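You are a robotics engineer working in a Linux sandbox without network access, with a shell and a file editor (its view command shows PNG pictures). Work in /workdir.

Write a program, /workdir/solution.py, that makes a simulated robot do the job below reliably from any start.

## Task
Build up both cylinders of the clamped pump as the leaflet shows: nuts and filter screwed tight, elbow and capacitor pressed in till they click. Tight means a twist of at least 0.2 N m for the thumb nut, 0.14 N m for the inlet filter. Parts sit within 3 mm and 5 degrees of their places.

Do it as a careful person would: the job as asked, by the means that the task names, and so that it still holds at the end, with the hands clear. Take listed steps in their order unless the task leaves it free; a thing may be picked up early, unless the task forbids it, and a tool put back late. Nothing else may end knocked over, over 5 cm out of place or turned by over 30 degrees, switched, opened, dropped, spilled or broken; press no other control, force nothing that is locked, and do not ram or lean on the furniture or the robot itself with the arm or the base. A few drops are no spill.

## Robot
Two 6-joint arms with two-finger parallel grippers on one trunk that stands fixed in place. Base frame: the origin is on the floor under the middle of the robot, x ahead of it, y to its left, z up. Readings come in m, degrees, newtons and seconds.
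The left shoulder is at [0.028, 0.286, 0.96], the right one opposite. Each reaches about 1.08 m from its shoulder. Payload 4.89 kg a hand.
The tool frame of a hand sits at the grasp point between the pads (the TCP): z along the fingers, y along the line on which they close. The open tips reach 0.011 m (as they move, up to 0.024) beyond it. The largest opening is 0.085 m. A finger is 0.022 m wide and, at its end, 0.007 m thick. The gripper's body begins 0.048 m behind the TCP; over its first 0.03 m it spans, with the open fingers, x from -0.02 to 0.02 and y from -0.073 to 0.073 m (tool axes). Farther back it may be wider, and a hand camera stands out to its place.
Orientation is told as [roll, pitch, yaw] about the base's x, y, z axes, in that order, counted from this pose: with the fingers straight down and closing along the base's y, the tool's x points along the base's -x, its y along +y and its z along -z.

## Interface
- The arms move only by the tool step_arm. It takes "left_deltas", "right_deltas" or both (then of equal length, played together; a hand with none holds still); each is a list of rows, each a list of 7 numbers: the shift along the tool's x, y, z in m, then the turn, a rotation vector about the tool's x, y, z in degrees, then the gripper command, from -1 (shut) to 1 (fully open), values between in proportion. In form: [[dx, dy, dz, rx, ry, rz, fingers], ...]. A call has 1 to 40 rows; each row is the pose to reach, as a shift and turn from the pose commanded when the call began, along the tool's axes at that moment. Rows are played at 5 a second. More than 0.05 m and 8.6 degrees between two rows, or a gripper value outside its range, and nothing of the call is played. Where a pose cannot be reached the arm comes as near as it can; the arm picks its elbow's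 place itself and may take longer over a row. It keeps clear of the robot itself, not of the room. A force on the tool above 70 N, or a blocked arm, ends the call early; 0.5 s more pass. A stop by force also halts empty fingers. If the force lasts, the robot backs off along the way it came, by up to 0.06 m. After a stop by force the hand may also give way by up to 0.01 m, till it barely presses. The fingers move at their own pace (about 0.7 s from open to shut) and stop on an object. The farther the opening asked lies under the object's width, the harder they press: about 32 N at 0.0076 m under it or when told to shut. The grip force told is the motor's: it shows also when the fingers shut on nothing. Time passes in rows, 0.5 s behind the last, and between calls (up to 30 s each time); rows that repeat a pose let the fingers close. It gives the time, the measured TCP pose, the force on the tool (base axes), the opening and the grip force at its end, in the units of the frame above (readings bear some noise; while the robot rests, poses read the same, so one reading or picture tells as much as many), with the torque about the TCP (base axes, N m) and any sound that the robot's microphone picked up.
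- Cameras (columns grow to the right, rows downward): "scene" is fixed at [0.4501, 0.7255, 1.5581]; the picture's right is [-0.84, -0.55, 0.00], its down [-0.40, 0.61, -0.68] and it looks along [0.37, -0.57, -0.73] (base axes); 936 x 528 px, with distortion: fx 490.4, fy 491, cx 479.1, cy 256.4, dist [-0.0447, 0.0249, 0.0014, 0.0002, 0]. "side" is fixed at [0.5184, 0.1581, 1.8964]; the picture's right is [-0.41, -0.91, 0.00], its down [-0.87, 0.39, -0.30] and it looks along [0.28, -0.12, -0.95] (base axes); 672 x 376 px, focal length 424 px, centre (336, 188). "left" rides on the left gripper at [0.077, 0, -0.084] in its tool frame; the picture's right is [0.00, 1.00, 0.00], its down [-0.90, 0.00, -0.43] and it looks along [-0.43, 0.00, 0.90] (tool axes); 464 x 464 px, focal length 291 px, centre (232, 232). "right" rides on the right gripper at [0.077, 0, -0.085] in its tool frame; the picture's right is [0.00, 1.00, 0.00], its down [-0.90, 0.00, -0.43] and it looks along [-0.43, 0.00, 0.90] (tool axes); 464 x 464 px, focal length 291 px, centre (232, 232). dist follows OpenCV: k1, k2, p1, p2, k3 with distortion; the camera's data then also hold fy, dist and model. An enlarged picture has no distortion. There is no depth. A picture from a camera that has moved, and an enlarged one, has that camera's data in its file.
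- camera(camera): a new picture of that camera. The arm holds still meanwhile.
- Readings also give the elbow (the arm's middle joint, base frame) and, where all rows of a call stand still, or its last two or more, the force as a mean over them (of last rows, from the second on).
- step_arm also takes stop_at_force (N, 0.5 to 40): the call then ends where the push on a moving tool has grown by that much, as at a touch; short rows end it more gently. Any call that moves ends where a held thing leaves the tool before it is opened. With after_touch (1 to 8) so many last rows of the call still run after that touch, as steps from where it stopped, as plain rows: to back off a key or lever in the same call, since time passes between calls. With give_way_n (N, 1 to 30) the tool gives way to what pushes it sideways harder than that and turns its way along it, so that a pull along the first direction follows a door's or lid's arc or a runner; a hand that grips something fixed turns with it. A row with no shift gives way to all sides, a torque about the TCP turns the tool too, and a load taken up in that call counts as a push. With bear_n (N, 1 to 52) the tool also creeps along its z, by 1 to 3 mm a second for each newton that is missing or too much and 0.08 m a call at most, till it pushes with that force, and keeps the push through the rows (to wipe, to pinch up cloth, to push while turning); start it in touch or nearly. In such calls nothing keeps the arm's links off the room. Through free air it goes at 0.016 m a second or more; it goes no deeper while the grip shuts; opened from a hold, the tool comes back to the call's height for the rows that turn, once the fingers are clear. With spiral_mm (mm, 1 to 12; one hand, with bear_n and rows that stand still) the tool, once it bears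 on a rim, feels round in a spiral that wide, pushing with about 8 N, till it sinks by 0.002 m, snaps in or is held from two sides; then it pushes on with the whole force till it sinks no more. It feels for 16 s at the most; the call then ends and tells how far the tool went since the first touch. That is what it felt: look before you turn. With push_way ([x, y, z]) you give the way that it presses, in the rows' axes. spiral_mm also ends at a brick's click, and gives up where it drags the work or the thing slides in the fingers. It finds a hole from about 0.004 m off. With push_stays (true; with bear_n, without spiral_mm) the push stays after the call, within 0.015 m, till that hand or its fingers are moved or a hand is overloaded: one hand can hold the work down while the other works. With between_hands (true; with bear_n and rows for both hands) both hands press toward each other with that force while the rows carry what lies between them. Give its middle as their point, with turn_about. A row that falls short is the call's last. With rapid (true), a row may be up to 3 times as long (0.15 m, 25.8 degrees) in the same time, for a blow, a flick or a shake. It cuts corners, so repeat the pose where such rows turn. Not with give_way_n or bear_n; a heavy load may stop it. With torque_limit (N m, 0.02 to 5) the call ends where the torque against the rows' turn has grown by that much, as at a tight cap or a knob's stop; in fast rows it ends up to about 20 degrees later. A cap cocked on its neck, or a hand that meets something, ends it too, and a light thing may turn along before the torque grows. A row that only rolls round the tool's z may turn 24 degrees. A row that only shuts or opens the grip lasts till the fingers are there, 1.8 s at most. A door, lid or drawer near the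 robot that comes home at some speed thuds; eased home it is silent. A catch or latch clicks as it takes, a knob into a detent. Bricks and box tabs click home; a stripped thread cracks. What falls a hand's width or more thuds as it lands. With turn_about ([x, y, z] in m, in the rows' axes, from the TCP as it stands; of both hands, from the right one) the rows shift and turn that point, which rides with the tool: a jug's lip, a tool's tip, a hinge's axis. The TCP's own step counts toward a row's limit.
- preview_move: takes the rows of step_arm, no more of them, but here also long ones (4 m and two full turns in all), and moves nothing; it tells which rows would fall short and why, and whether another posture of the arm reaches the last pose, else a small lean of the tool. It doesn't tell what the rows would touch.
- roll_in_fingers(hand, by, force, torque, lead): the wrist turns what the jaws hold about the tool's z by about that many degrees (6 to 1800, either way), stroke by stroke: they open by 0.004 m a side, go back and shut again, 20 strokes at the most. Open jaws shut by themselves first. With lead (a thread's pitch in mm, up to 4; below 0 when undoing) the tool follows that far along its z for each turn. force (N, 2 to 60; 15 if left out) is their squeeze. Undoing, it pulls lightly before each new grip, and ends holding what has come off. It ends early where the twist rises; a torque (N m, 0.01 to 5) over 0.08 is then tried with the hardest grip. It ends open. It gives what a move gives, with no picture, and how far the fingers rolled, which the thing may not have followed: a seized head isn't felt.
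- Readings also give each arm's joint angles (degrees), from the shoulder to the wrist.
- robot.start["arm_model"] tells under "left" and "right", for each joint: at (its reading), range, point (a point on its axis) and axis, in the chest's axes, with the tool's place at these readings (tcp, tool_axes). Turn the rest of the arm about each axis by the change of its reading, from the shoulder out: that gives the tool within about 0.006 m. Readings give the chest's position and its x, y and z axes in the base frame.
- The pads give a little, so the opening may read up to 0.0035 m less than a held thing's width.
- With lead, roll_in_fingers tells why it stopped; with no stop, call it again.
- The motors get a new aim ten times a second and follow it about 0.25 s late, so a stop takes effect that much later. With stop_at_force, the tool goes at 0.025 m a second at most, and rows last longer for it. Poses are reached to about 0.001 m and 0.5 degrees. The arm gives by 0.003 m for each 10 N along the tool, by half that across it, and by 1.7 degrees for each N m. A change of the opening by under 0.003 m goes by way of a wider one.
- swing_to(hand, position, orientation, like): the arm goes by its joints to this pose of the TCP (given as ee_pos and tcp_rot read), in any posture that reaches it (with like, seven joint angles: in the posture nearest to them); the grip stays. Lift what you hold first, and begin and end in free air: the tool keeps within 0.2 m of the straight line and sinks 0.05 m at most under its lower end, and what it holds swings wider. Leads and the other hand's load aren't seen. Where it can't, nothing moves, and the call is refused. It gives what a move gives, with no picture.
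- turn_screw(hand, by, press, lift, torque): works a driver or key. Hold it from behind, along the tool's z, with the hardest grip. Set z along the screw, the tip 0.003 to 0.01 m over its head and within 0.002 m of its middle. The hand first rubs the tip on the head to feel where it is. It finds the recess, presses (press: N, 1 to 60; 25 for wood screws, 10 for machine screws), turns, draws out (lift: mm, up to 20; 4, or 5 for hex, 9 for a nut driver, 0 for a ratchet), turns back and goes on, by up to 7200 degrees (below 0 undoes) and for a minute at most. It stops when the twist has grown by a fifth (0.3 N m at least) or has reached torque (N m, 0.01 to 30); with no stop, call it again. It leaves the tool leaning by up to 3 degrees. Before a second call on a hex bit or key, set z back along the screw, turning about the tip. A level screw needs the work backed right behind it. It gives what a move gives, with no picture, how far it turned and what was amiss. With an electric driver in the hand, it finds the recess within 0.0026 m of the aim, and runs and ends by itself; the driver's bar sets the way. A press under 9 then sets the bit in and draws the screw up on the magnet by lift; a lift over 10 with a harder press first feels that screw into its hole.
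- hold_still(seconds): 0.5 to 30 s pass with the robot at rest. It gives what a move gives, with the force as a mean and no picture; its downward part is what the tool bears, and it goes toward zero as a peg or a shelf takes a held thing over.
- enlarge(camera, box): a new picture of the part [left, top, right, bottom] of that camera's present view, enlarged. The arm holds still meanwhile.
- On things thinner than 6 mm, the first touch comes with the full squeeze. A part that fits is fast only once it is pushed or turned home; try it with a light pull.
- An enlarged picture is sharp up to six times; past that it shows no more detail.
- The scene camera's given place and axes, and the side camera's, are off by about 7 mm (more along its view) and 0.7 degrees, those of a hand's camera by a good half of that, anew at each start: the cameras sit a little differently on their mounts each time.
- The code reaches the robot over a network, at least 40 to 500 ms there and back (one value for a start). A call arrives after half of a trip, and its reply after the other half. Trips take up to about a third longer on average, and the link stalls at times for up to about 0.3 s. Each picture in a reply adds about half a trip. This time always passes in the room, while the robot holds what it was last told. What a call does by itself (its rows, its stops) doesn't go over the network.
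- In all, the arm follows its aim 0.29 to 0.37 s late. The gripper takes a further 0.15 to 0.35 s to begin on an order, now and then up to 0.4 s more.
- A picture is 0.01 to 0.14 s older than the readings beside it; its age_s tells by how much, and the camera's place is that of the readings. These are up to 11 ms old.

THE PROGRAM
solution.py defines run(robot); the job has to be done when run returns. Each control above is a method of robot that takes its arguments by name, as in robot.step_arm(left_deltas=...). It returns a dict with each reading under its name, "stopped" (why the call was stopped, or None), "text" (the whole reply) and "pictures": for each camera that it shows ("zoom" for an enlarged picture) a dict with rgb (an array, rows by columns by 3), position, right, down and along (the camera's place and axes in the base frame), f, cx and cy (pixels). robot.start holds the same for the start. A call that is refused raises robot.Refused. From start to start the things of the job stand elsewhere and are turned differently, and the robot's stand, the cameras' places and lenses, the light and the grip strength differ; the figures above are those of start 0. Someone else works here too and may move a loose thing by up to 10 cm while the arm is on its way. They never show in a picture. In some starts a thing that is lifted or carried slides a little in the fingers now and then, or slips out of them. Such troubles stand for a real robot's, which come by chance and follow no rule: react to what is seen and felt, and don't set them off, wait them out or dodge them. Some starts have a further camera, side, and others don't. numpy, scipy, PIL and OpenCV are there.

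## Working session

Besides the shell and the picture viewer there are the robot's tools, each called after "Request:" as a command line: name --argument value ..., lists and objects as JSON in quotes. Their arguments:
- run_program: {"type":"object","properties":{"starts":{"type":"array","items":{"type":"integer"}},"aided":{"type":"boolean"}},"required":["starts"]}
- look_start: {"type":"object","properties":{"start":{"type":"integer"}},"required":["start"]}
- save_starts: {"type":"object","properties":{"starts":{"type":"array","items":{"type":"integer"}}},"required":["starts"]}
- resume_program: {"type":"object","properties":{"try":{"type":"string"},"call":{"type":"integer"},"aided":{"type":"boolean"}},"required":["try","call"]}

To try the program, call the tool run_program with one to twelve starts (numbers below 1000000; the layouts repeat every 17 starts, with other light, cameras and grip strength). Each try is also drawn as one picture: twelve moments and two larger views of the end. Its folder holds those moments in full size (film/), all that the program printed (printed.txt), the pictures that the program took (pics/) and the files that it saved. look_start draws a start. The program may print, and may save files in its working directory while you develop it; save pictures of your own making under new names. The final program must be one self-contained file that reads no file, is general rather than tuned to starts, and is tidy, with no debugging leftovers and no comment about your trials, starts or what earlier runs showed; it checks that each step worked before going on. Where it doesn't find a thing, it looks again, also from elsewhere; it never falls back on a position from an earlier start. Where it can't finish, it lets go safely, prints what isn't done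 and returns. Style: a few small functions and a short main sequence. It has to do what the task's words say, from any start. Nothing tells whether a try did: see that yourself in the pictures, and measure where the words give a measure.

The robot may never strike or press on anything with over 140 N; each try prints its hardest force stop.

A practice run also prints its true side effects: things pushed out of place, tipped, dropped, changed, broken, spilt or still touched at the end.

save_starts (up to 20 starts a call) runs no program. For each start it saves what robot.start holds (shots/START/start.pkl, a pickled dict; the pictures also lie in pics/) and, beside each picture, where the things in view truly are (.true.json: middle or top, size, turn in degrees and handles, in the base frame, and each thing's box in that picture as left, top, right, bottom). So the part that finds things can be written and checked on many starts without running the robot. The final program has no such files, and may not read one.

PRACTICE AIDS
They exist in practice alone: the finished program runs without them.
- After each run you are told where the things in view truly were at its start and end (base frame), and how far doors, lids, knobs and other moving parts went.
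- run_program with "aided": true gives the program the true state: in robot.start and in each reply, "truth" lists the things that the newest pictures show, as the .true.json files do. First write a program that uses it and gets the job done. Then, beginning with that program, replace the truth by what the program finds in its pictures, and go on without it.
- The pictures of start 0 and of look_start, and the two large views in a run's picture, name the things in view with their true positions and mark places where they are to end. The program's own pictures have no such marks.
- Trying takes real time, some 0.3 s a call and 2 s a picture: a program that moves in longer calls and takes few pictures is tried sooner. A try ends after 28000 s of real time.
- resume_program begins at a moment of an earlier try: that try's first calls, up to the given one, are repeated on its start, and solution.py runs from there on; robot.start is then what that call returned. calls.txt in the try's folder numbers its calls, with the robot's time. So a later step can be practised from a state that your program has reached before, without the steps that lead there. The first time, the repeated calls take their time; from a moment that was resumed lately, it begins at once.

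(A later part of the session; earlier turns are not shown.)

```bash
cd /workdir && cat src/c_vision.py src/d_arm.py
```

```text
# ---------------------------------------------------------------- seeing

class View:
    """A picture with its camera's pose (axes: right, down, along)."""

    def __init__(self, picture, camera):
        self.camera, self.focal = camera, picture["f"]
        self.middle = np.array([picture["cx"], picture["cy"]]) - 0.5
        self.rgb = picture["rgb"]
        self.smooth = cv2.GaussianBlur(self.rgb.astype(np.float32), (0, 0), 0.6)

    def pixels(self, points):
        local = carry(np.linalg.inv(self.camera), points)
        return self.middle + self.focal * local[..., :2] / np.maximum(local[..., 2:], 1e-6)

    def shows(self, points):
        pixels = self.pixels(points)
        return np.all((pixels > 2) & (pixels < np.array(self.rgb.shape[1::-1]) - 3), axis=-1)

    def grain(self, point):
        """The size of a pixel at this point."""
        return (point - self.camera[:3, 3]) @ self.camera[:3, 2] / self.focal

    def colours(self, points, blur=0.0):
        image = cv2.GaussianBlur(self.smooth, (0, 0), blur) if blur else self.smooth
        return cv2.remap(image, self.pixels(points).astype(np.float32), None, cv2.INTER_LINEAR,
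                         borderMode=cv2.BORDER_REPLICATE)

    def cast(self, points, z):
        """Where the rays through these points meet the height z."""
        eye = self.camera[:3, 3]
        return eye + (points - eye) * (z - eye[2]) / (points[..., 2:] - eye[2])


def camera_of(picture):
    frame = pose(picture["position"])
    frame[:3, :3] = Rotation.from_matrix(np.c_[picture["right"], picture["down"], picture["along"]]).as_matrix()
    return frame


def outline(view, edge, frame):
    points, across = edge.seen_from(np.linalg.solve(frame, view.camera)[:3, 3])
    return carry(frame, points), across @ frame[:3, :3].T


def edges_of(name, frame, view):
    """The edges that a part shows in a view."""
    facing = unit(np.linalg.solve(frame, view.camera)[:3, 3])[2]
    if facing > 0.45:
        return EDGES[name]
    return [Silhouette(BODIES[name], ANY)] + (FROM_BELOW if facing < -0.6 else FROM_SIDE).get(name, [])


def find_edge(view, edge, frame, reach):
    """Looks across an edge for the step in its tint. Gives the points, the directions,
    how far out the step lies, and how clear it is (0 to 1)."""
    points, across = outline(view, edge, frame)
    step = max(view.grain(frame[:3, 3]) / 2, reach / 20)
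    count = int(np.ceil(reach / step)) + 3
    offsets = np.arange(-count, count + 1) * step
    colours = view.colours(points[:, None] + across[:, None] * offsets[:, None])
    colours /= colours.mean(axis=(1, 2), keepdims=True) + 20
    change = colours[:, :-4] + colours[:, 1:-3] - colours[:, 3:-1] - colours[:, 4:]
    slope = np.sqrt(np.mean(change ** 2, axis=2)) if edge.tint is ANY else change @ np.array(edge.tint)
    offsets = offsets[2:-2]
    peak = (slope[:, 1:-1] >= slope[:, :-2]) & (slope[:, 1:-1] > slope[:, 2:])
    best = 1 + np.argmax(peak * slope[:, 1:-1] / (1 + (offsets[1:-1] / reach) ** 2), axis=1)
    rows = np.arange(len(points))
    before, at, after = (slope[rows, best + k] for k in (-1, 0, 1))
    shift = offsets[best] + step * np.clip((after - before) / (2 * (2 * at - before - after) + 1e-9), -0.5, 0.5)
    clear = np.clip((at - 0.04) / 0.1, 0, 1) * peak[rows, best - 1] * view.shows(points)
    return points, across, shift, clear


def shares(sights, frame, within):
    """For pairs of a view and an edge, the share of the edge that is seen where it belongs."""
    found = [find_edge(view, edge, frame, 2 * within) for view, edge in sights]
    return np.array([np.mean(clear * (abs(shift) < within)) for _, _, shift, clear in found])


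def fit(sights, start, play, reach, axes=np.eye(4), fine=0.4 * MM):
    """Fits a thing's pose to pairs of a view and an edge. `play` tells how far it may lie from the start,
    as three lengths and three angles in these axes. Gives the pose and the share of each edge that is seen."""
    frame, fine = start, max(fine, 1.2 * sights[0][0].grain(start[:3, 3]))
    turn = np.kron(np.eye(2), axes[:3, :3].T @ start[:3, :3]) / np.array(play)[:, None]
    stiffness = turn.T @ turn
    for span in np.r_[np.geomspace(max(reach, fine), fine, 6), fine]:
        found = [find_edge(view, edge, frame, span) for view, edge in sights]
        points, across, shift, clear = map(np.concatenate, zip(*found))
        local, normal = carry(np.linalg.inv(frame), points), across @ frame[:3, :3]
        slopes = np.c_[normal, np.radians(np.cross(local, normal))]
        change, pull = np.zeros(6), stiffness @ between(start, frame)
        for _ in range(4):
            weights = clear / (1 + ((shift - slopes @ change) / (0.3 * span)) ** 2) / span ** 2
            change = np.linalg.solve(slopes.T @ (slopes * weights[:, None]) + stiffness, slopes.T @ (weights * shift) - pull)
        frame = frame @ pose(change[:3], change[3:])
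    return frame, shares(sights, frame, fine)


def grade(seen):
    return (seen.mean() + seen.min()) / 2


def slope_field(image, shade, tint):
    """The directions in which a tint falls off, as complex numbers; with any change of colour, their squares."""
    rows, columns = np.gradient(image if tint is ANY else image @ np.float32(tint)[:, None], axis=(0, 1))
    power = 2 if tint is ANY else 1
    field = np.mean((-columns - 1j * rows) ** power, axis=2)
    strength = abs(field) ** (1 / power) / shade
    return field / (abs(field) + 1e-9) * strength / (strength + 0.05), power


def search(view, edges, frame, half, turns, most):
    """Slides a thing's edges over a level square round this pose of it, and turns them about the vertical.
    Gives the likeliest places as (score, pose), and the size of the steps."""
    shape = [outline(view, edge, frame)[0] for edge in edges]
    centre, top = frame[:3, 3], np.median(shape[0][:, 2])
    size = np.linalg.norm(np.vstack(shape)[:, :2] - centre[:2], axis=1).max()
    cell = max(size / 14, half / 125, 1 * MM)
    count = fft.next_fast_len(int(2 * half / cell))
    ticks = (np.arange(count) - count // 2) * cell
    grid = np.stack(np.meshgrid(centre[0] + ticks, centre[1] + ticks, top), axis=-1)[:, :, 0]
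    image = view.colours(grid, blur=0.55 * cell / view.grain(centre))
    shade = (cv2.blur(image.mean(axis=2), (5, 5)) + 20) / np.maximum(view.shows(grid), 1e-3)
    fields, powers = zip(*(slope_field(image, shade, edge.tint) for edge in edges))
    spectra = fft.fft2(np.complex64(fields))
    poses = [turned(frame, yaw) for yaw in (np.arange(0, turns, np.degrees(1.6 * cell / size)) if turns else [0])]
    scores = []
    for trial in poses:
        kernels = np.zeros_like(spectra)
        for kernel, edge, power in zip(kernels, edges, powers):
            points, across = outline(view, edge, trial)
            points, beyond = view.cast(points, top), view.cast(points + MM * across, top)
            cells = np.round((centre - points)[:, :2] / cell).astype(int) % count
            np.add.at(kernel, (cells[:, 1], cells[:, 0]), (unit(beyond - points) @ (1, -1j, 0)) ** power / len(points))
        scores.append(fft.ifft2((fft.fft2(kernels) * spectra).mean(axis=0)).real)
    best, turn = np.max(scores, axis=0), np.argmax(scores, axis=0)
    rows, columns = np.nonzero((best == ndimage.maximum_filter(best, 9)) & (best > 0.15))
    order = np.argsort(-best[rows, columns])[:most]
    return [(best[r, c], pose((ticks[c], ticks[r], 0)) @ poses[turn[r, c]]) for r, c in zip(rows[order], columns[order])], cell


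def sightings(view, edges, frame, half, turns, most, rise=0.1 * MM):
    """The things with these edges that rest as in this pose and near it, as (grade, pose), the best first."""
    starts, cell = search(view, edges[:2], frame, half, turns, most)
    play = (0.01, 0.01, rise, 0.01, 0.01, 10 if turns else 0.01)
    fits = [fit([(view, edge) for edge in edges], start, play, 2 * cell) for _, start in starts]
    return sorted(((grade(seen), frame) for frame, seen in fits), key=lambda found: -found[0])
# ---------------------------------------------------------------- the arms

class Trouble(Exception):
    """A step did not work out."""


WRIST, WRIST_LINK, ARM_OFFSET, STRETCH = 0.242, 0.1, 0.134, 0.806
WIDEST = 0.085
SIGHT = np.array([0.0, -np.sin(np.radians(15)), np.cos(np.radians(15))])    # clear of the fingers in the picture


def tip_reach(opening):
    """How far the finger tips reach beyond the TCP."""
    return 0.024 - 0.058 + np.sqrt(0.058 ** 2 - (opening / 2 - 0.0055) ** 2)


@cache
def hand_balls(opening):
    """The fingers, and the rest of the hand, as balls in the tool's frame."""
    tip, side = tip_reach(opening) / MM, opening / 2 / MM
    fingers = [(x, way * (side + 3.5), tip - back, 4) for way in (-1, 1) for x in (-7.5, 0, 7.5) for back in range(4, 37, 8)]
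    links = np.linspace((0, side + 12, tip - 47, 15), (0, side / 4 + 37, -68, 21), 3)
    body = [(0, 0, -68, 22), (0, 0, -135, 39), (0, 0, -165, 42), (0, 0, -195, 42), (80, 0, -94, 21), (50, 0, -108, 12)]
    body += [(26 * np.cos(angle), 26 * np.sin(angle), -108, 13) for angle in np.radians(range(0, 360, 30))]
    body += [(-49, y, z, 7) for y in (-12, 0, 12) for z in (-84, -97, -110)]
    return np.array(fingers) * MM, np.vstack([links, links * (1, -1, 1, 1), body]) * MM


def lean_and_spin(tool):
    """Splits a tool's orientation into its lean from straight down and its turn about the vertical."""
    axis = np.cross(-UP, tool[:3, 2])
    lean = unit(axis) * np.degrees(np.arctan2(np.linalg.norm(axis), -tool[2, 2]))
    return lean, yaw_of(pose(turn=-lean) @ tool @ DOWN)


class Arm:
    def __init__(self, robot, name):
        self.robot, self.name = robot, name
        self.side = 1 if name == "left" else -1
        self.base = np.add(robot.start["chest position"], robot.start["arm_model"][name]["point"][0])
        self.sounds = []
        self.read(robot.start)
        self.aim = self.now
        self.opening = WIDEST
        picture = robot.start["pictures"][name]
        self.mount = np.linalg.solve(self.now, camera_of(picture))
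        self.focal, self.size = picture["f"], picture["rgb"].shape[0]

    def read(self, reply):
        self.reply = reply
        self.sounds += re.findall(r"\w+", " ".join(re.findall(r"heard: (.*)", reply["text"])))
        self.now = pose(reply[self.name + "_ee_pos"])
        self.now[:3, :3] = Rotation.from_euler("xyz", reply[self.name + "_tcp_rot"], degrees=True).as_matrix()
        self.now = self.now @ DOWN
        self.gap = reply[self.name + "_finger_gap"]
        self.force = np.array(reply.get(self.name + "_mean force", reply[self.name + "_wrist_force"]))

    def joints(self, tool):
        """For a tool pose: the arm's pan, its sideways axis, and the two middles of its wrist."""
        wrist = tool[:3, 3] - WRIST * tool[:3, 2]
        x, y, _ = wrist - self.base
        pan = np.arctan2(y, x) + self.side * np.arcsin(min(1.0, ARM_OFFSET / np.hypot(x, y)))
        sideways = np.array([-np.sin(pan), np.cos(pan), 0.0])
        return np.degrees(pan), sideways, wrist, wrist - WRIST_LINK * unit(np.cross(tool[:3, 2], sideways))

    def overreach(self, tool):
        _, sideways, _, inner = self.joints(tool)
        return np.linalg.norm(inner + self.side * ARM_OFFSET * sideways - self.base) - STRETCH

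    def roll(self, tool):
        """The angle of the last joint."""
        _, _, wrist, inner = self.joints(tool)
        link = unit(wrist - inner)
        return np.degrees(np.arctan2(-tool[:3, 1] @ link, tool[:3, 1] @ np.cross(link, tool[:3, 2])))

    def reaches(self, tool):
        return self.overreach(tool) < 0 and abs(self.roll(tool)) < 170

    def drawn_in(self, tool):
        """The pose, drawn toward the shoulder as far as it has to be."""
        while self.overreach(tool) > 0:
            tool = pose(unit((self.base - tool[:3, 3]) * (1, 1, 0)) * 0.005) @ tool
        return tool

    def balls(self, tool, opening):
        """The fingers, and the rest of the arm, as balls: rows of a middle and a radius."""
        _, sideways, wrist, inner = self.joints(tool)
        joint = inner + self.side * ARM_OFFSET * sideways
        forearm = [joint + unit(self.base - joint) * way for way in np.arange(0.04, 0.25, 0.04)]
        links = np.vstack([np.linspace(wrist, 1.2 * inner - 0.2 * wrist, 5), np.linspace(inner, 1.15 * joint - 0.15 * inner, 6), forearm])
        fingers, body = (np.c_[carry(tool, balls[:, :3]), balls[:, 3]] for balls in hand_balls(opening))
        return fingers, np.vstack([body, np.c_[links, np.full(len(links), 0.044)]])

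    def path(self, start, goal, stride):
        """Poses on the straight way, turning the way that the last joint allows."""
        ends = []
        for tool in (start, goal):
            lean, spin = lean_and_spin(tool)
            about = self.joints(tool)[0] + self.roll(tool)
            ends.append(np.r_[tool[:3, 3], lean, about + wrapped(spin - about)])
        change = ends[1] - ends[0]
        turn = np.linalg.norm(change[3:6]) + abs(change[6])
        count = int(max(np.linalg.norm(change[:3]) / stride, turn / 8)) + 1
        return [pose(at[:3], at[3:6]) @ spun(at[6]) @ DOWN for at in np.linspace(*ends, count + 1)[1:]]

    def play(self, poses, **options):
        """Plays poses as rows. Gives why the robot stopped, or None."""
        for first in range(0, len(poses), 21):
            batch, start = poses[first:first + 21], self.aim
            fingers = 2 * self.opening / WIDEST - 1
            rows = [[*between(start, tool).tolist(), fingers] for tool in batch]
            self.read(self.robot.step_arm(**{self.name + "_deltas": rows}, **options))
            self.aim = self.commanded(start, batch[-1], options)
            if self.reply["stopped"]:
                return self.reply["stopped"]
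        return None

    def commanded(self, start, goal, options):
        """The commanded pose after a call: the rows of the next one count from there."""
        way, miss = (goal - start)[:3, 3], between(goal, self.now)
        if self.reply["stopped"] and "stop_at_force" in options:
            return pose(unit(way) * ((self.now - goal)[:3, 3] @ unit(way))) @ goal
        if self.reply["stopped"] or "bear_n" in options or np.linalg.norm(miss[:3]) > 0.005:
            return self.now
        return goal @ pose(0.25 * miss[:3], 0.5 * miss[3:]) if np.linalg.norm(way) > 0.05 else goal

    def move(self, *goals, stride=0.045, **options):
        poses = []
        for start, goal in zip((self.aim,) + goals, goals):
            poses += self.path(start, goal, stride)
        return self.play(poses, **options)

    def go(self, *goals):
        """A move through free air."""
        for way in (goals, goals[-1:]):
            stopped = self.move(*way)
            if stopped:
                break
            if np.linalg.norm(between(goals[-1], self.now)[:3]) < 0.005:
                return
            note("not arrived", between(goals[-1], self.now))
        raise Trouble(f"the {self.name} arm did not arrive ({stopped})")

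    def settle(self, goal, within):
        """A short move through free air, made again till the tool stands truly over the goal."""
        for _ in range(5):
            if self.move(goal, stride=0.01):
                raise Trouble(f"the {self.name} arm was stopped ({self.reply['stopped']})")
            miss = (self.now - goal)[:3, 3]
            self.aim = pose(miss) @ goal
            if np.linalg.norm(miss * (1, 1, 0.5)) < within:
                break

    def grip(self, opening):
        self.opening = min(opening, WIDEST)
        return self.play([self.aim])

    def look(self, point, half):
        """An enlarged view of the place within `half` of a point."""
        camera = self.now @ self.mount
        x, y, depth = carry(np.linalg.inv(camera), point)
        reach = float(np.clip(self.focal * half / depth, self.size / 12, self.size / 2 - 1))
        middle = np.clip(self.size / 2 + self.focal * np.array([x, y]) / depth, reach, self.size - reach)
        box = np.r_[middle - reach, middle + reach].tolist()
        return View(self.robot.enlarge(camera=self.name, box=box)["pictures"]["zoom"], camera)

    def facing(self, point, distance, slant, spin):
        """The tool pose from which the camera sees a point, its line of sight slanting away from the shoulder."""
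        outward = unit((point - self.base) * (1, 1, 0))
        sight = outward * np.sin(np.radians(slant)) - UP * np.cos(np.radians(slant))
        tool = spun(np.degrees(np.arctan2(outward[1], outward[0])) + spin) @ DOWN
        tool[:3, :3] = Rotation.align_vectors(sight, (tool @ self.mount)[:3, :3] @ SIGHT)[0].as_matrix() @ tool[:3, :3]
        return pose(point - distance * sight - (tool @ self.mount)[:3, 3]) @ tool

    def steepest_view(self, point, distance, spins, least_slant=0, aside=0.0):
        """The steepest view in reach with one of these spins, as (slant, tool pose)."""
        for slant in range(least_slant, 61, 5):
            for spin in spins:
                tool = self.facing(point, distance, slant, spin) @ pose((0, aside, 0))
                if self.reaches(tool):
                    return slant, tool
        return 90, None
```

```bash
cd /workdir && cat src/e_bench.py src/f_survey.py
```

```text
# ---------------------------------------------------------------- the bench

USUAL_BENCH = 0.72          # only where the search for the pump begins
PISTON = 151 * MM
CYLINDER = LEFT * MM
LEVEL = 0.3                 # at this height over the bench a hand clears everything on it


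@dataclass(eq=False)
class Part:
    name: str
    frame: np.ndarray
    grade: float
    fitted: bool = False
    failed: tuple = ()          # tool poses at which a grip on it did not work


class Bench:
    """What is known of the room, and the arms that work in it."""

    def __init__(self, robot):
        self.robot = robot
        self.arms = [Arm(robot, "left"), Arm(robot, "right")]
        self.busy = list(self.arms)
        self.pump = None
        self.parts = []
        self.scenery = self.bare = np.zeros((0, 3))

    @property
    def top(self):
        return USUAL_BENCH if self.pump is None else self.pump[2, 3]

    def travel(self, arm, goal):
        """Takes an arm to a pose over everything on the bench, with the other arm out of the way."""
        for other in [other for other in self.busy if other is not arm]:
            self.busy.remove(other)
            self.hop(other, pose(other.base + (0.42, 0.2 * other.side, 0.14)) @ DOWN)
        self.busy = [arm]
        self.hop(arm, goal)

    def hop(self, arm, goal):
        ways = [self.above(arm, end) for end in (arm.aim, goal) if end[2, 3] < self.top + LEVEL]
        arm.go(*ways, goal)

    def above(self, arm, tool):
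        return arm.drawn_in(raised(tool, self.top + LEVEL - tool[2, 3]))

    def loose(self, name):
        """The best sightings of a kind, as many as are not yet on the pump."""
        same = [part for part in self.parts if part.name == name]
        return sorted((part for part in same if not part.fitted),
                      key=lambda part: -part.grade)[:KINDS[name].count - sum(part.fitted for part in same)]

    def known(self):
        return [part for part in self.parts if part.fitted] + [part for name in KINDS for part in self.loose(name)]

    def look_at(self, point, distance, half, spins=(0, 50, -50, 100, -100, 150, -150), least_slant=0):
        """A view of a place, by the hand that sees it most steeply."""
        views = [(*arm.steepest_view(point, distance, spins, least_slant), arm) for arm in self.arms]
        slant, tool, arm = min(views, key=lambda view: view[0] + 12 * (view[2] not in self.busy))
        if tool is None:
            raise Trouble("a place is out of sight")
        self.travel(arm, tool)
        return arm.look(point, half)

    def on_pump(self, x, y, z=0.0):
        return carry(self.pump, (x, y, z))


def orange_places(pictures):
    """The middles of the largest orange patches at bench height, where the pump's base may be."""
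    grid = np.stack(np.meshgrid(np.arange(0.1, 1.3, 0.01), np.arange(-1.1, 1.1, 0.01), USUAL_BENCH), -1)[:, :, 0]
    votes = np.zeros(grid.shape[:2])
    for picture in pictures.values():
        view = View(picture, camera_of(picture))
        hue, saturation, _ = cv2.split(cv2.cvtColor(view.colours(grid) / 255, cv2.COLOR_RGB2HSV))
        votes += view.shows(grid) & (abs(hue - 22) < 9) & (saturation > 0.4)
    votes = ndimage.gaussian_filter(np.minimum(votes, 1.5), 8)
    peaks = (votes == ndimage.maximum_filter(votes, 25)) & (votes > 0.02)
    return grid[peaks][np.argsort(-votes[peaks])]


def piston_pair(view, centre, half):
    """The middles of both pistons, the left one as seen from the robot first, or None."""
    found = [fit([(view, EDGES["piston"][0])], frame, (0.01, 0.01, 0.0001, 0.01, 0.01, 0.01), MM)[0][:3, 3]
             for mark, frame in sightings(view, EDGES["piston"], pose(centre), half, 0, 4, rise=2 * MM) if mark > 0.4]
    for a in found:
        for b in found:
            if abs(np.linalg.norm(a - b) - 2 * CYLINDER) < 0.012 and np.cross(a, a - b)[2] > 0:
                return a, b
    return None


def pump_frame(left, right):
    return pose((left + right) / 2 - PISTON * UP) @ spun(np.degrees(np.arctan2(right[0] - left[0], left[1] - right[1])))


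def find_pump(bench):
    for distance, slant in ((0.33, 0), (0.4, 25)):
        for place in orange_places(bench.robot.start["pictures"])[:3]:
            view = bench.look_at(place + PISTON * UP, distance, 0.145, least_slant=slant)
            for rise in (0, 0.025, -0.025, 0.05, -0.05):
                pair = piston_pair(view, place + (PISTON + rise) * UP, 0.15)
                if pair:
                    bench.pump = pump_frame(*pair)
                    return
    raise Trouble("the pump was not found")


CALIBRATION_VIEWS = [(-110, 0.24, 0, 0), (-45, 0.26, 30, 0), (0, 0.33, 0, 0.13), (0, 0.33, 0, -0.13), (45, 0.24, 15, 0),
                     (120, 0.24, 0, 0), (80, 0.3, 25, 0), (0, 0.33, 15, 0.1), (0, 0.33, 15, -0.1), (-80, 0.33, 20, 0)]


def calibrate(bench, arm):
    """Looks at the pistons from several sides and solves for the camera's mount and the pump's pose."""
    centre, seen = bench.on_pump(0, 0, PISTON), []
    pistons = np.array([[0, CYLINDER, PISTON], [0, -CYLINDER, PISTON]])

    def misses(guess):
        mount = arm.mount @ pose(guess[:3], guess[3:6])
        places = carry(bench.pump @ pose(guess[6:9], (0, 0, guess[9])), pistons)
        sideways = [np.cross(carry(np.linalg.inv(tool @ mount), places), rays) for tool, rays in seen]
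        return np.r_[np.ravel(sideways) / MM, guess[:3] / 0.05, guess[3:6] / 5]

    for spin, distance, slant, aside in CALIBRATION_VIEWS:
        tools = (arm.steepest_view(centre, distance + more, (spin,), slant, aside)[1] for more in (0, 0.08, 0.16, 0.24))
        tool = next((tool for tool in tools if tool is not None), None)
        if tool is None:
            continue
        bench.travel(arm, tool)
        view = arm.look(centre, 0.11)
        keep(view, 'calibrate', tool=arm.now, hand=arm.name, pump=bench.pump, mount=arm.mount)
        pair = piston_pair(view, centre, 0.11)
        if pair:
            seen.append((arm.now, unit(carry(np.linalg.inv(view.camera), pair))))
        if len(seen) >= 6:
            result = least_squares(misses, np.zeros(10), loss="soft_l1", f_scale=0.2, x_scale="jac")
            note("calibrate", arm.name, len(seen), "rms", result.fun.std(), "max", abs(result.fun).max(), result.x * [1e3, 1e3, 1e3, 1, 1, 1, 1e3, 1e3, 1e3, 1])
            if abs(result.fun).max() < 0.6 or len(seen) > 7:
                arm.mount = arm.mount @ pose(result.x[:3], result.x[3:6])
                arm.pump = bench.pump @ pose(result.x[6:9], (0, 0, result.x[9]))
                return
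    raise Trouble(f"the {arm.name} camera could not be calibrated")


# ---------------------------------------------------------------- finding the parts and what is in the way

STATIONS = [(-0.1, 0.42), (-0.1, 0.14), (0.18, 0.42), (0.18, 0.14), (0.18, -0.14), (0.18, -0.42), (-0.1, -0.42), (-0.1, -0.14)]
MORE_STATIONS = [(0.06, -0.28), (0.3, -0.26), (0.26, 0), (0.06, 0.28), (0.04, 0.56), (-0.22, 0.28), (-0.22, 0),
                 (-0.22, -0.28), (0.04, -0.56), (0.3, -0.52)]
CELL = 3 * MM
SURE = 0.74         # the grade of a sighting that needs no second look


def size_of(name):
    kind = KINDS[name]
    return max(np.hypot(kind.width, kind.length * (kind.turns > 0)), kind.height) / 2 * MM


def middle_of(name, frame):
    return carry(frame, (0, 0, KINDS[name].height / 2 * MM))


def find_near(view, name, frame):
    """The pose of an upright part near this one, turned as nearly like it as its shape allows, or None."""
    found = sightings(view, EDGES[name], pose(frame[:3, 3]), size_of(name) + 0.015, KINDS[name].turns, 3, rise=0.3 * MM)
    note("find", name, *[(round(mark, 2), ((at - frame)[:3, 3] * 1e3).round(1).tolist(), round(wrapped(yaw_of(at) - yaw_of(frame)), 1)) for mark, at in found[:2]])
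    if not found or found[0][0] < 0.5:
        return None
    turns = KINDS[name].turns or 1e-6
    return found[0][1] @ spun(turns * round(wrapped(yaw_of(frame) - yaw_of(found[0][1])) / turns))


def take_stock(bench, centre, distance, half):
    """Looks at a place on the bench and notes the loose parts there."""
    view = bench.look_at(centre, distance, half)
    keep(view, "survey", centre=centre, pump=bench.pump)
    note_parts(bench, view, centre, 1.15 * half)
    return view


def note_parts(bench, view, centre, half):
    for name, kind in KINDS.items():
        if sum(part.fitted for part in bench.parts if part.name == name) == kind.count:
            continue
        for mark, frame in sightings(view, EDGES[name], pose(centre + kind.perch * MM * UP), half, kind.turns, kind.count + 4):
            rivals = [part for part in bench.parts if not part.fitted and apart(part.frame, frame) < 0.018]
            if mark > 0.5 and all(part.grade < mark for part in rivals):
                bench.parts = [part for part in bench.parts if part not in rivals] + [Part(name, frame, mark)]


def all_found(bench):
    """Takes a closer look at each doubtful sighting, and tells whether every part is accounted for."""
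    while doubtful := [part for part in bench.known() if part.grade < SURE]:
        part = doubtful[0]
        view = bench.look_at(part.frame[:3, 3], 0.3, size_of(part.name) + 0.03)
        keep(view, "doubt " + part.name, name=part.name, frame=part.frame, found=[])
        part.frame, part.grade = find_near(view, part.name, part.frame), SURE
        if part.frame is None:
            bench.parts.remove(part)
    return len(bench.known()) == len(LEAFLET)


def survey(bench):
    """Looks the bench over, and from further places as long as a part is missing."""
    views = [take_stock(bench, bench.on_pump(x, y), 0.47, 0.21) for x, y in STATIONS]
    for x, y in MORE_STATIONS:
        if all_found(bench):
            break
        views.append(take_stock(bench, bench.on_pump(x, y), 0.47, 0.21))
    chart(bench, views)


def solid(frame, width, length, height, round_=False):
    """Points on the skin of an upright box or cylinder (sizes in mm)."""
    x, y, z = np.meshgrid(*(np.linspace(low, 1, int(size / 5) + 2) for low, size in ((-1, width), (-1, length), (0, height))))
    outward = np.maximum(abs(x), abs(y))
    scale = outward / (np.hypot(x, y) + 1e-9) if round_ else 1
    points = np.stack([x * scale * width / 2, y * scale * length / 2, z * height], axis=-1)
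    return carry(frame, points[(outward == 1) | (z == 1)] * MM)


def part_solid(part):
    kind = KINDS[part.name]
    return solid(part.frame, kind.width, kind.length, kind.height, kind.turns == 0)


def pump_solid(pump):
    pieces = [(-18, 0, 164, 248, 12, False), (0, 0, 130, 160, 32, False), (0, 0, 92, 216, 100, False), (-68, 0, 38, 38, 73, True)]
    for y in (LEFT, RIGHT):
        pieces += [(0, y, 86, 56, 122, False), (0, y, 42, 42, 151, True), (34, y, 6, 6, 197, True), (-34, y, 6, 6, 197, True)]
    return np.vstack([solid(pump @ pose((x * MM, y * MM, 0)), *sizes) for x, y, *sizes in pieces])


def chart(bench, views):
    """Tells the bare green bench from what stands on it besides the parts: low trays, and the leaning leaflet."""
    local = np.stack(np.meshgrid(np.arange(-0.35, 0.5, CELL), np.arange(-0.7, 0.7, CELL), 0.0), axis=-1)[:, :, 0]
    grid = carry(bench.pump, local)
    green, other = np.zeros((2,) + grid.shape[:2], bool)
    for view in views:
        hue, saturation, _ = cv2.split(cv2.cvtColor(view.colours(grid) / 255, cv2.COLOR_RGB2HSV))
        parts = np.zeros(view.rgb.shape[:2], np.uint8)
        for part in bench.known():
            cv2.fillConvexPoly(parts, cv2.convexHull(view.pixels(part_solid(part)).astype(np.int32)), 1)
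        parts = cv2.remap(cv2.dilate(parts, np.ones((9, 9))), view.pixels(grid).astype(np.float32), None, cv2.INTER_NEAREST)
        shown, is_green = view.shows(grid), (abs(hue - 140) < 45) & (saturation > 0.2)
        green |= shown & is_green
        other |= shown & ~is_green & (parts == 0)
    covered = ndimage.binary_opening(other & ~green, iterations=2)
    wide = ndimage.distance_transform_edt(ndimage.distance_transform_edt(~green) * CELL < 0.075) * CELL < 0.11
    behind = local[covered & wide & (local[..., 0] > 0.2)]
    leaflet = []
    for y in np.unique(behind[:, 1]):
        front = behind[behind[:, 1] == y, 0].min()
        if front < np.percentile(behind[:, 0], 2) + 0.04:
            leaflet += [(front + 0.55 * z, y, z) for z in np.arange(0, 0.27, 0.006)]
    low = local[covered & ~(wide & (local[..., 0] < -0.1))] + 12 * MM * UP
    bench.scenery = np.vstack([pump_solid(bench.pump), carry(bench.pump, np.vstack([low, *leaflet]))])
    bench.bare = grid[ndimage.distance_transform_edt(green) * CELL > 0.05]
```

```bash
cd /workdir && cat src/g_plan.py
```

```text
# ---------------------------------------------------------------- choosing a grip

SPARE = 0.008       # the open fingers stand this much wider than the part
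HOVER = 0.09


@dataclass
class Hold:
    tool: np.ndarray        # the tool's pose in the part's frame
    width: float
    cost: float


@dataclass
class Plan:
    cost: float
    part: Part
    arm: Arm
    hold: Hold
    start: np.ndarray       # the part's pose where it is picked up
    end: np.ndarray         # the part's pose where it is let go
    seat: Seat = None       # none for a stop on the bench


def holds(name, upright=False):
    """The ways to grip a part. A hand that leans reaches farther."""
    kind = KINDS[name]
    ways = [(kind.width, 0, 90), (kind.width, 0, -90)][:1 + (kind.turns == 360)]
    ways += [(30, 7, 0), (30, 7, 180)] if name == "elbow" else []
    tilts = [0] if upright else range(-42, 43, 7)
    rolls = range(-40, 41, 10) if name == "pipe" else [0]
    for (width, middle, yaw), tilt, roll in product(ways, tilts, rolls):
        height = kind.tips + 6 * np.cos(np.radians(tilt)) + 11 * abs(np.sin(np.radians(tilt)))
        pads = pose((0, middle * MM, height * MM), (0, roll, 0)) @ spun(yaw) @ DOWN @ pose(turn=(0, tilt, 0))
        yield Hold(pads @ pose((0, 0, 6 * MM - tip_reach(width * MM))), width * MM, (tilt ** 2 + roll ** 2) / 400 + middle / 7)


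def likenesses(frame, name):
    return [frame @ spun(yaw) for yaw in range(0, 360, KINDS[name].turns or 15)]


def hover(arm, tool):
    return arm.drawn_in(raised(tool, HOVER))


class Room:
    """Everything that a hand has to keep clear of while it handles one part."""

    def __init__(self, bench, part, more=()):
        self.bench, self.part = bench, part
        self.underfoot = (8 - min(KINDS[part.name].tips, 2)) * MM
        others = [other for other in bench.known() if other is not part] + list(more)
        self.points = cKDTree(np.vstack([bench.scenery] + [part_solid(other) for other in others]))

    def gaps(self, arm, hold, tools):
        """How near the fingers, and the rest of the arm, come to anything but what lies under the tips."""
        fingers, body = map(np.vstack, zip(*(arm.balls(tool, hold.width + SPARE) for tool in tools)))
        fingers[:, 2] += self.underfoot
        gaps = [np.min(self.points.query(balls[:, :3], distance_upper_bound=0.075)[0] - balls[:, 3]) for balls in (fingers, body)]
        return gaps[0], min(gaps[1], np.min(body[:, 2] - body[:, 3]) - self.bench.top)

    def risk(self, arm, hold, tools):
        fingers, body = self.gaps(arm, hold, tools)
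        failed = sum(np.linalg.norm(between(tool, tools[-1]) * [1e3, 1e3, 1e3, 1, 1, 1]) < 12 for tool in self.part.failed)
        return 4 * max(0, 1 - fingers / 0.008) ** 2 + 8 * max(0, 1 - body / 0.02) ** 2 + 3 * failed + abs(arm.roll(tools[-1])) / 300

    def best(self, arm, hold, frames, lift=0.02):
        """Of these poses of the part, the one that is safest to come to with this hold, as (risk, pose)."""
        options = [(self.risk(arm, hold, [frame @ hold.tool]), k) for k, frame in enumerate(frames)
                   if arm.reaches(raised(frame @ hold.tool, lift))]
        best = (np.inf, None)
        for least, k in sorted(options):
            if least >= best[0]:
                break
            tool = frames[k] @ hold.tool
            way = arm.path(self.bench.above(arm, tool), hover(arm, tool), 0.04) + arm.path(hover(arm, tool), tool, 0.03)
            risk = self.risk(arm, hold, way)
            best = (risk, frames[k]) if risk < best[0] else best
        return best

    def grips(self, upright=False):
        """The ways to pick the part up, as plans without an end, the safest first."""
        plans = []
        for arm, hold in product(self.bench.arms, holds(self.part.name, upright)):
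            risk, start = self.best(arm, hold, likenesses(self.part.frame, self.part.name))
            plans.append(Plan(risk + hold.cost + 0.3 * (arm not in self.bench.busy), self.part, arm, hold, start, None))
        return sorted((plan for plan in plans if plan.start is not None), key=lambda plan: plan.cost)

    def complete(self, grips, ends, lift=0.02):
        """The safest of these plans, ending at one of these poses."""
        best = Plan(np.inf, *[None] * 5)
        for plan in grips:
            if plan.cost < best.cost:
                risk, end = self.best(plan.arm, plan.hold, ends, lift)
                best = min(best, replace(plan, cost=plan.cost + risk, end=end), key=lambda plan: plan.cost)
        return best


def free_spots(bench, part, arm):
    """A few bare places on the bench, far from other things, that this arm reaches from straight above."""
    others = [part_solid(other) for other in bench.known() if other is not part] + [pump_solid(bench.pump)]
    spots = bench.bare[::7]
    crowding = np.maximum(0, 0.11 - cKDTree(np.vstack(others)[:, :2]).query(spots[:, :2])[0])
    stretch = np.maximum(0, np.linalg.norm((spots - arm.base)[:, :2], axis=1) - 0.82)
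    way = np.linalg.norm(spots - part.frame[:3, 3], axis=1)
    costs = 20 * crowding + 50 * stretch + way + 9 * (way < 0.04)
    for _ in range(3):
        spot = spots[np.argmin(costs)]
        costs[np.linalg.norm(spots - spot, axis=1) < 0.08] += 9
        yield spot


def to_bench(bench, part, seat, grips=None):
    """A plan that stands a part where it is easier to get at, turned about as it has to go on."""
    room, end = Room(bench, part), bench.pump @ seat.frame
    nearer = min(bench.arms, key=lambda arm: apart(pose(arm.base), end))
    yaws = range(0, 360, 30) if KINDS[part.name].turns == 0 else [
        yaw_of(like) + more for like in likenesses(end, part.name) for more in (-50, 0, 50)]
    stops = [pose(spot) @ spun(yaw) for spot in free_spots(bench, part, nearer) for yaw in yaws]
    return room.complete(grips or room.grips(), stops)


def to_seat(bench, part, seat):
    room = Room(bench, part)
    ends = likenesses(bench.pump @ seat.frame, seat.name)
    return replace(room.complete(room.grips(upright=seat.twist > 0), ends, seat.entry * MM + 0.01), seat=seat)


def choose(bench, seat):
    """The safest way to bring a part to its seat, if need be by a stop on the bench."""
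    def cost(plan):
        return plan.cost + 4 * (plan.seat is None)

    plans = [to_seat(bench, part, seat) for part in bench.loose(seat.name)]
    if all(plan.cost > 4 for plan in plans):
        plans += [to_bench(bench, part, seat) for part in bench.loose(seat.name)]
    if all(plan.cost == np.inf for plan in plans):
        raise Trouble(f"no {seat.name} is within reach")
    return min(plans, key=cost)


def walled_in(bench):
    """The loose parts that will be much harder to get at once the pump has grown, with their seats, the easiest first."""
    found = []
    for part in bench.known():
        if apart(part.frame, bench.pump) < 0.3:
            turn = max(k for k, seat in enumerate(LEAFLET) if seat.name == part.name)
            built = [Part(seat.name, bench.pump @ seat.frame, 1) for seat in LEAFLET[:turn]]
            now, then = (min((plan.cost for plan in Room(bench, part, more).grips()), default=np.inf) for more in ((), built))
            if then > max(now + 1, 3):
                found.append((now, part, LEAFLET[turn]))
    return [move[1:] for move in sorted(found, key=lambda move: move[0])]
```

```bash
cd /workdir && cat src/h_hands.py src/z_dev.py src/x_run.py
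```

```text
# ---------------------------------------------------------------- picking up and putting on

class Job:
    """One part's way from the bench to where a plan takes it."""

    def __init__(self, bench, plan):
        self.bench, self.plan = bench, plan
        self.arm, self.part, self.name = plan.arm, plan.part, plan.part.name
        self.held = np.linalg.inv(plan.hold.tool)       # the part's pose in the tool's frame

    def look(self, frame, margin):
        return self.arm.look(middle_of(self.name, frame), size_of(self.name) + margin)

    def holding(self):
        return self.arm.opening == 0 and abs(self.arm.gap - self.plan.hold.width) < 0.004

    def tool(self, height):
        """The tool's pose with the part so many mm over the end of its way."""
        return raised(self.plan.end, height * MM) @ np.linalg.inv(self.held)

    def height(self):
        note("at", (between(self.plan.end, self.arm.now @ self.held) * [1e3, 1e3, 1e3, 1, 1, 1]).round(1), self.arm.force, self.arm.sounds)
        return (self.arm.now - self.tool(0))[2, 3] / MM

    def pick(self):
        arm, hold, kind = self.arm, self.plan.hold, KINDS[self.name]
        arm.opening = hold.width + SPARE
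        self.bench.travel(arm, hover(arm, self.plan.start @ hold.tool))
        view = self.look(self.plan.start, 0.015)
        frame = find_near(view, self.name, self.plan.start)
        keep(view, "spot " + self.name, name=self.name, frame=self.plan.start, found=[(0, frame)] * (frame is not None), truth=arm.robot.truth, tool=arm.now)
        if frame is None or np.linalg.norm(between(self.plan.start, frame) * [1e3, 1e3, 1e3, 1, 1, 1]) > 8:
            raise Trouble(f"the {self.name} is not where it was")
        tool = frame @ hold.tool
        self.part.frame = frame
        self.part.failed += (tool,)
        arm.settle(raised(tool, (kind.height - kind.tips + 10) * MM), 1.2 * MM)
        if arm.move(tool, stride=0.003, stop_at_force=5):
            tool = raised(arm.aim, MM)
            if (tool - frame @ hold.tool)[2, 3] > (kind.height - kind.tips - 9) * MM:
                raise Trouble(f"the hand met something on the way to the {self.name}")
        arm.settle(tool, 0.7 * MM)
        arm.grip(0)
        if not self.holding():
            raise Trouble(f"the fingers closed to {arm.gap:.3f} m on the {self.name}")
        self.held[(0, 2), 3] = np.linalg.solve(arm.now, frame)[(0, 2), 3]
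        self.part.failed = ()
        if arm.move(raised(tool, 0.02), stride=0.007):
            raise Trouble(f"the {self.name} could not be lifted")
        self.see_grip()
        arm.go(hover(arm, tool))

    def see_grip(self):
        """Sees how the part lies in the fingers: it can slide along the pads, and turn on them."""
        frame = self.arm.now @ self.held
        view = self.look(frame, 0.012)
        axes = abs(self.held[:3, :3].T)
        play = np.r_[axes @ (2 * MM, 0.5 * MM, 2 * MM), axes @ (0.3, 3, 0.3)]
        fitted, seen = fit(view, EDGES[self.name], frame, play, 3 * MM)
        keep(view, "hand " + self.name, name=self.name, frame=frame, found=[(grade(seen), fitted)], tool=self.arm.now, truth=self.arm.robot.truth)
        note("in hand", self.name, seen.round(2), (between(frame, fitted) * [1e3, 1e3, 1e3, 1, 1, 1]).round(1))
        self.held = np.linalg.solve(self.arm.now, fitted)

    def carry(self, height):
        """Brings the part so many mm over the end of its way."""
        self.bench.travel(self.arm, self.tool(height + 14))
        if not self.holding():
            raise Trouble(f"the {self.name} has slipped out")
        self.see_grip()
        self.arm.settle(self.tool(height), 0.4 * MM)

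    def feel_in(self, force):
        self.arm.play([self.arm.aim] * 3, bear_n=force, spiral_mm=3, push_way=(-self.arm.aim[2, :3]).tolist())

    def put_on(self):
        arm, seat = self.arm, self.plan.seat
        self.carry(seat.entry + 2.5)
        self.height()
        arm.sounds = []
        free = max(0.7 - KINDS[self.name].tips, 0)      # thin parts fall the last of the way, as the tips reach under them
        if not arm.move(self.tool(seat.entry - 4), stride=0.001, stop_at_force=3):
            arm.move(self.tool(free or -2), stride=0.002, stop_at_force=4)
        if self.height() > free + 1.5 or seat.click and "snap" not in arm.sounds:
            self.feel_in(10)
        if seat.click:
            self.press()
        if seat.twist:
            self.screw()
        elif self.height() > free + 2:
            keep(self.look(self.plan.end, 0.03), "blocked " + self.name, name=self.name, frame=self.plan.end, found=[], truth=arm.robot.truth)
            raise Trouble(f"the {self.name} did not go down")

    def press(self):
        for force in (12, 20, 28):
            if "snap" not in self.arm.sounds:
                self.arm.move(raised(self.arm.aim, -0.012), stride=0.001, stop_at_force=force)
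                self.height()
        if "snap" not in self.arm.sounds:
            raise Trouble(f"the {self.name} did not click")

    def screw(self):
        arm = self.arm
        self.height()
        for _ in range(6):
            arm.read(arm.robot.roll_in_fingers(hand=arm.name, by=1800, lead=1, torque=1.4 * self.plan.seat.twist))
            arm.aim, arm.opening = arm.now, arm.gap
            self.height()
            if arm.reply["stopped"]:
                break
        if "torque asked" not in (arm.reply["stopped"] or ""):
            raise Trouble(f"the {self.name} did not come tight ({arm.reply['stopped']})")

    def set_down(self):
        self.carry(4)
        self.arm.move(self.tool(-3), stride=0.0007, stop_at_force=2)
        self.height()

    def let_go(self):
        arm = self.arm
        arm.grip(self.plan.hold.width + SPARE)
        arm.move(raised(arm.aim, 0.02), stride=0.007)
        arm.go(hover(arm, raised(arm.aim, -0.02)))

    def check(self):
        view = self.look(self.plan.end, 0.015)
        keep(view, "done " + self.name, name=self.name, frame=self.plan.end, found=[(0, self.plan.end)], truth=self.arm.robot.truth, seat=self.plan.seat is not None)
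        note("truth", near_truth(self.arm.robot.truth, self.bench.pump, self.plan.end), self.arm.sounds)

    def do(self):
        self.pick()
        if self.plan.seat:
            self.put_on()
        else:
            self.set_down()
        self.let_go()
        self.check()
        self.part.frame, self.part.fitted = self.plan.end, self.plan.seat is not None

    def recover(self):
        """Leaves the hand empty and in free air, and finds out where the part is."""
        arm, bench = self.arm, self.bench
        place = (arm.now @ self.held)[:3, 3]
        if self.holding():
            arm.move(raised(arm.aim, 0.03), stride=0.003)
            self.plan = to_bench(bench, self.part, self.plan.seat or LEAFLET[0], [replace(self.plan, seat=None)])
            self.set_down()
            place = self.plan.end[:3, 3]
        self.let_go()
        bench.parts.remove(self.part)
        take_stock(bench, place * (1, 1, 0) + bench.top * UP, 0.4, 0.17)
        for part in bench.loose(self.name):
            part.failed = self.part.failed
        if not all_found(bench):
            survey(bench)


def attempt(bench, plan):
    note("PLAN", plan.part.name, plan.arm.name, round(plan.cost, 1), "seat" if plan.seat else "STAGE", "lean", lean_and_spin(plan.start @ plan.hold.tool)[0].round(), plan.start[:3, 3].round(3), plan.arm.reply["clock"])
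    job = Job(bench, plan)
    try:
        job.do()
    except Trouble as trouble:
        note("TROUBLE", trouble)
        for camera in ("scene",):
            p = bench.robot.camera(camera=camera)["pictures"][camera]
            keep(View(p, camera_of(p)), "trouble", truth=bench.robot.truth)
        job.recover()
    return job.part.fitted


def build(bench, seat):
    if not any(attempt(bench, choose(bench, seat)) for _ in range(6)):
        raise Trouble(f"the {seat.name} did not go on")


import pickle, os, time
_K = [0]
_LOG = open("log.txt", "a")
def _fmt(a):
    return " ".join(str(np.round(x, 4).tolist()) if isinstance(x, (np.ndarray, float)) else str(x) for x in a)
def note(*a):
    _LOG.write("# " + _fmt(a) + "\n"); _LOG.flush()
def keep(view, tag, **more):
    _K[0] += 1
    os.makedirs("views", exist_ok=True)
    ok, png = cv2.imencode(".png", view.rgb)
    note("view", _K[0], tag)
    pickle.dump(dict(png=png, camera=view.camera, f=view.focal, middle=view.middle, tag=tag, **more), open("views/%03d_%s.pkl" % (_K[0], tag.replace(" ", "_")), "wb"))
class Logged:
    def __init__(self, robot):
        self._r, self.start, self.Refused, self._n = robot, robot.start, robot.Refused, 0
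        self.truth = robot.start.get("truth")
    def __getattr__(self, name):
        def call(**given):
            reply = getattr(self._r, name)(**given)
            self._n += 1
            self.truth = reply.get("truth", self.truth)
            short = {k: (f"{len(v)} rows, last {np.round(v[-1], 4).tolist()}" if k.endswith("deltas") else v) for k, v in given.items()}
            hand = given.get("hand") or given.get("camera") or next((k[:-7] for k in given if k.endswith("deltas")), "left")
            other = "right" if hand == "left" else "left"
            lines = [l for l in reply["text"].split("\n") if l.strip() and not l.startswith((other + "_", "chest", hand + "_elbow", "truth"))]
            _LOG.write(f"[{self._n}] {name} {short}\n" + ("" if name == "enlarge" else "    " + " | ".join(l.replace(hand + "_", "") for l in lines)[:1200] + "\n")); _LOG.flush()
            return reply
        return call
def near_truth(truth, pump, end):
    out = []
    for t in (truth.get("things", []) if isinstance(truth, dict) else truth) or []:
        local = carry(np.linalg.inv(pump), t["centre"]) * 1e3
        if np.linalg.norm(np.array(t["centre"][:2]) - end[:2, 3]) < 0.02 and abs(t["foot_top_z"][0] - end[2, 3]) < 0.009:
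            out.append(f"{t['name'].split()[-1]} {local[:2].round().tolist()} z{[round(z * 1e3 - 720) for z in t['foot_top_z']]} y{t['yaw']} t{t['tilt']}")
    return "; ".join(out)
def snapshot(bench, done):
    arms = [{k: v for k, v in vars(a).items() if k not in ("robot", "reply")} for a in bench.arms]
    rest = {k: v for k, v in vars(bench).items() if k not in ("robot", "arms", "busy", "parts")}
    state = dict(arms=arms, rest=rest, busy=[bench.arms.index(a) for a in bench.busy], parts=[vars(p) for p in bench.parts], done=done, n=bench.robot._n)
    pickle.dump(state, open(f"state_{done:02d}_{bench.robot._n}.pkl", "wb"))
def restore(robot, path):
    state = pickle.load(open(path, "rb"))
    bench = Bench.__new__(Bench)
    vars(bench).update(state["rest"], robot=robot, arms=[], parts=[Part(**p) for p in state["parts"]])
    for a in state["arms"]:
        arm = Arm.__new__(Arm)
        vars(arm).update(a, robot=robot)
        bench.arms.append(arm)
    bench.busy = [bench.arms[k] for k in state["busy"]]
    robot._n = state["n"]
    return bench, state["done"]
def run(robot):
    robot = Logged(robot)
    if RESUME:
        bench, done = restore(robot, RESUME)
    else:
        bench, done = Bench(robot), 0
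        find_pump(bench)
        for arm in sorted(bench.arms, key=lambda arm: arm not in bench.busy):
            calibrate(bench, arm)
            note("pump", arm.name, arm.pump[:3, 3], yaw_of(arm.pump), arm.reply["clock"])
        bench.pump = min(bench.arms, key=lambda arm: np.linalg.norm(arm.base - bench.pump[:3, 3])).pump
        survey(bench)
        for part, seat in walled_in(bench):
            attempt(bench, to_bench(bench, part, seat))
    for k, seat in list(enumerate(LEAFLET))[done:UNTIL]:
        snapshot(bench, k)
        build(bench, seat)
```

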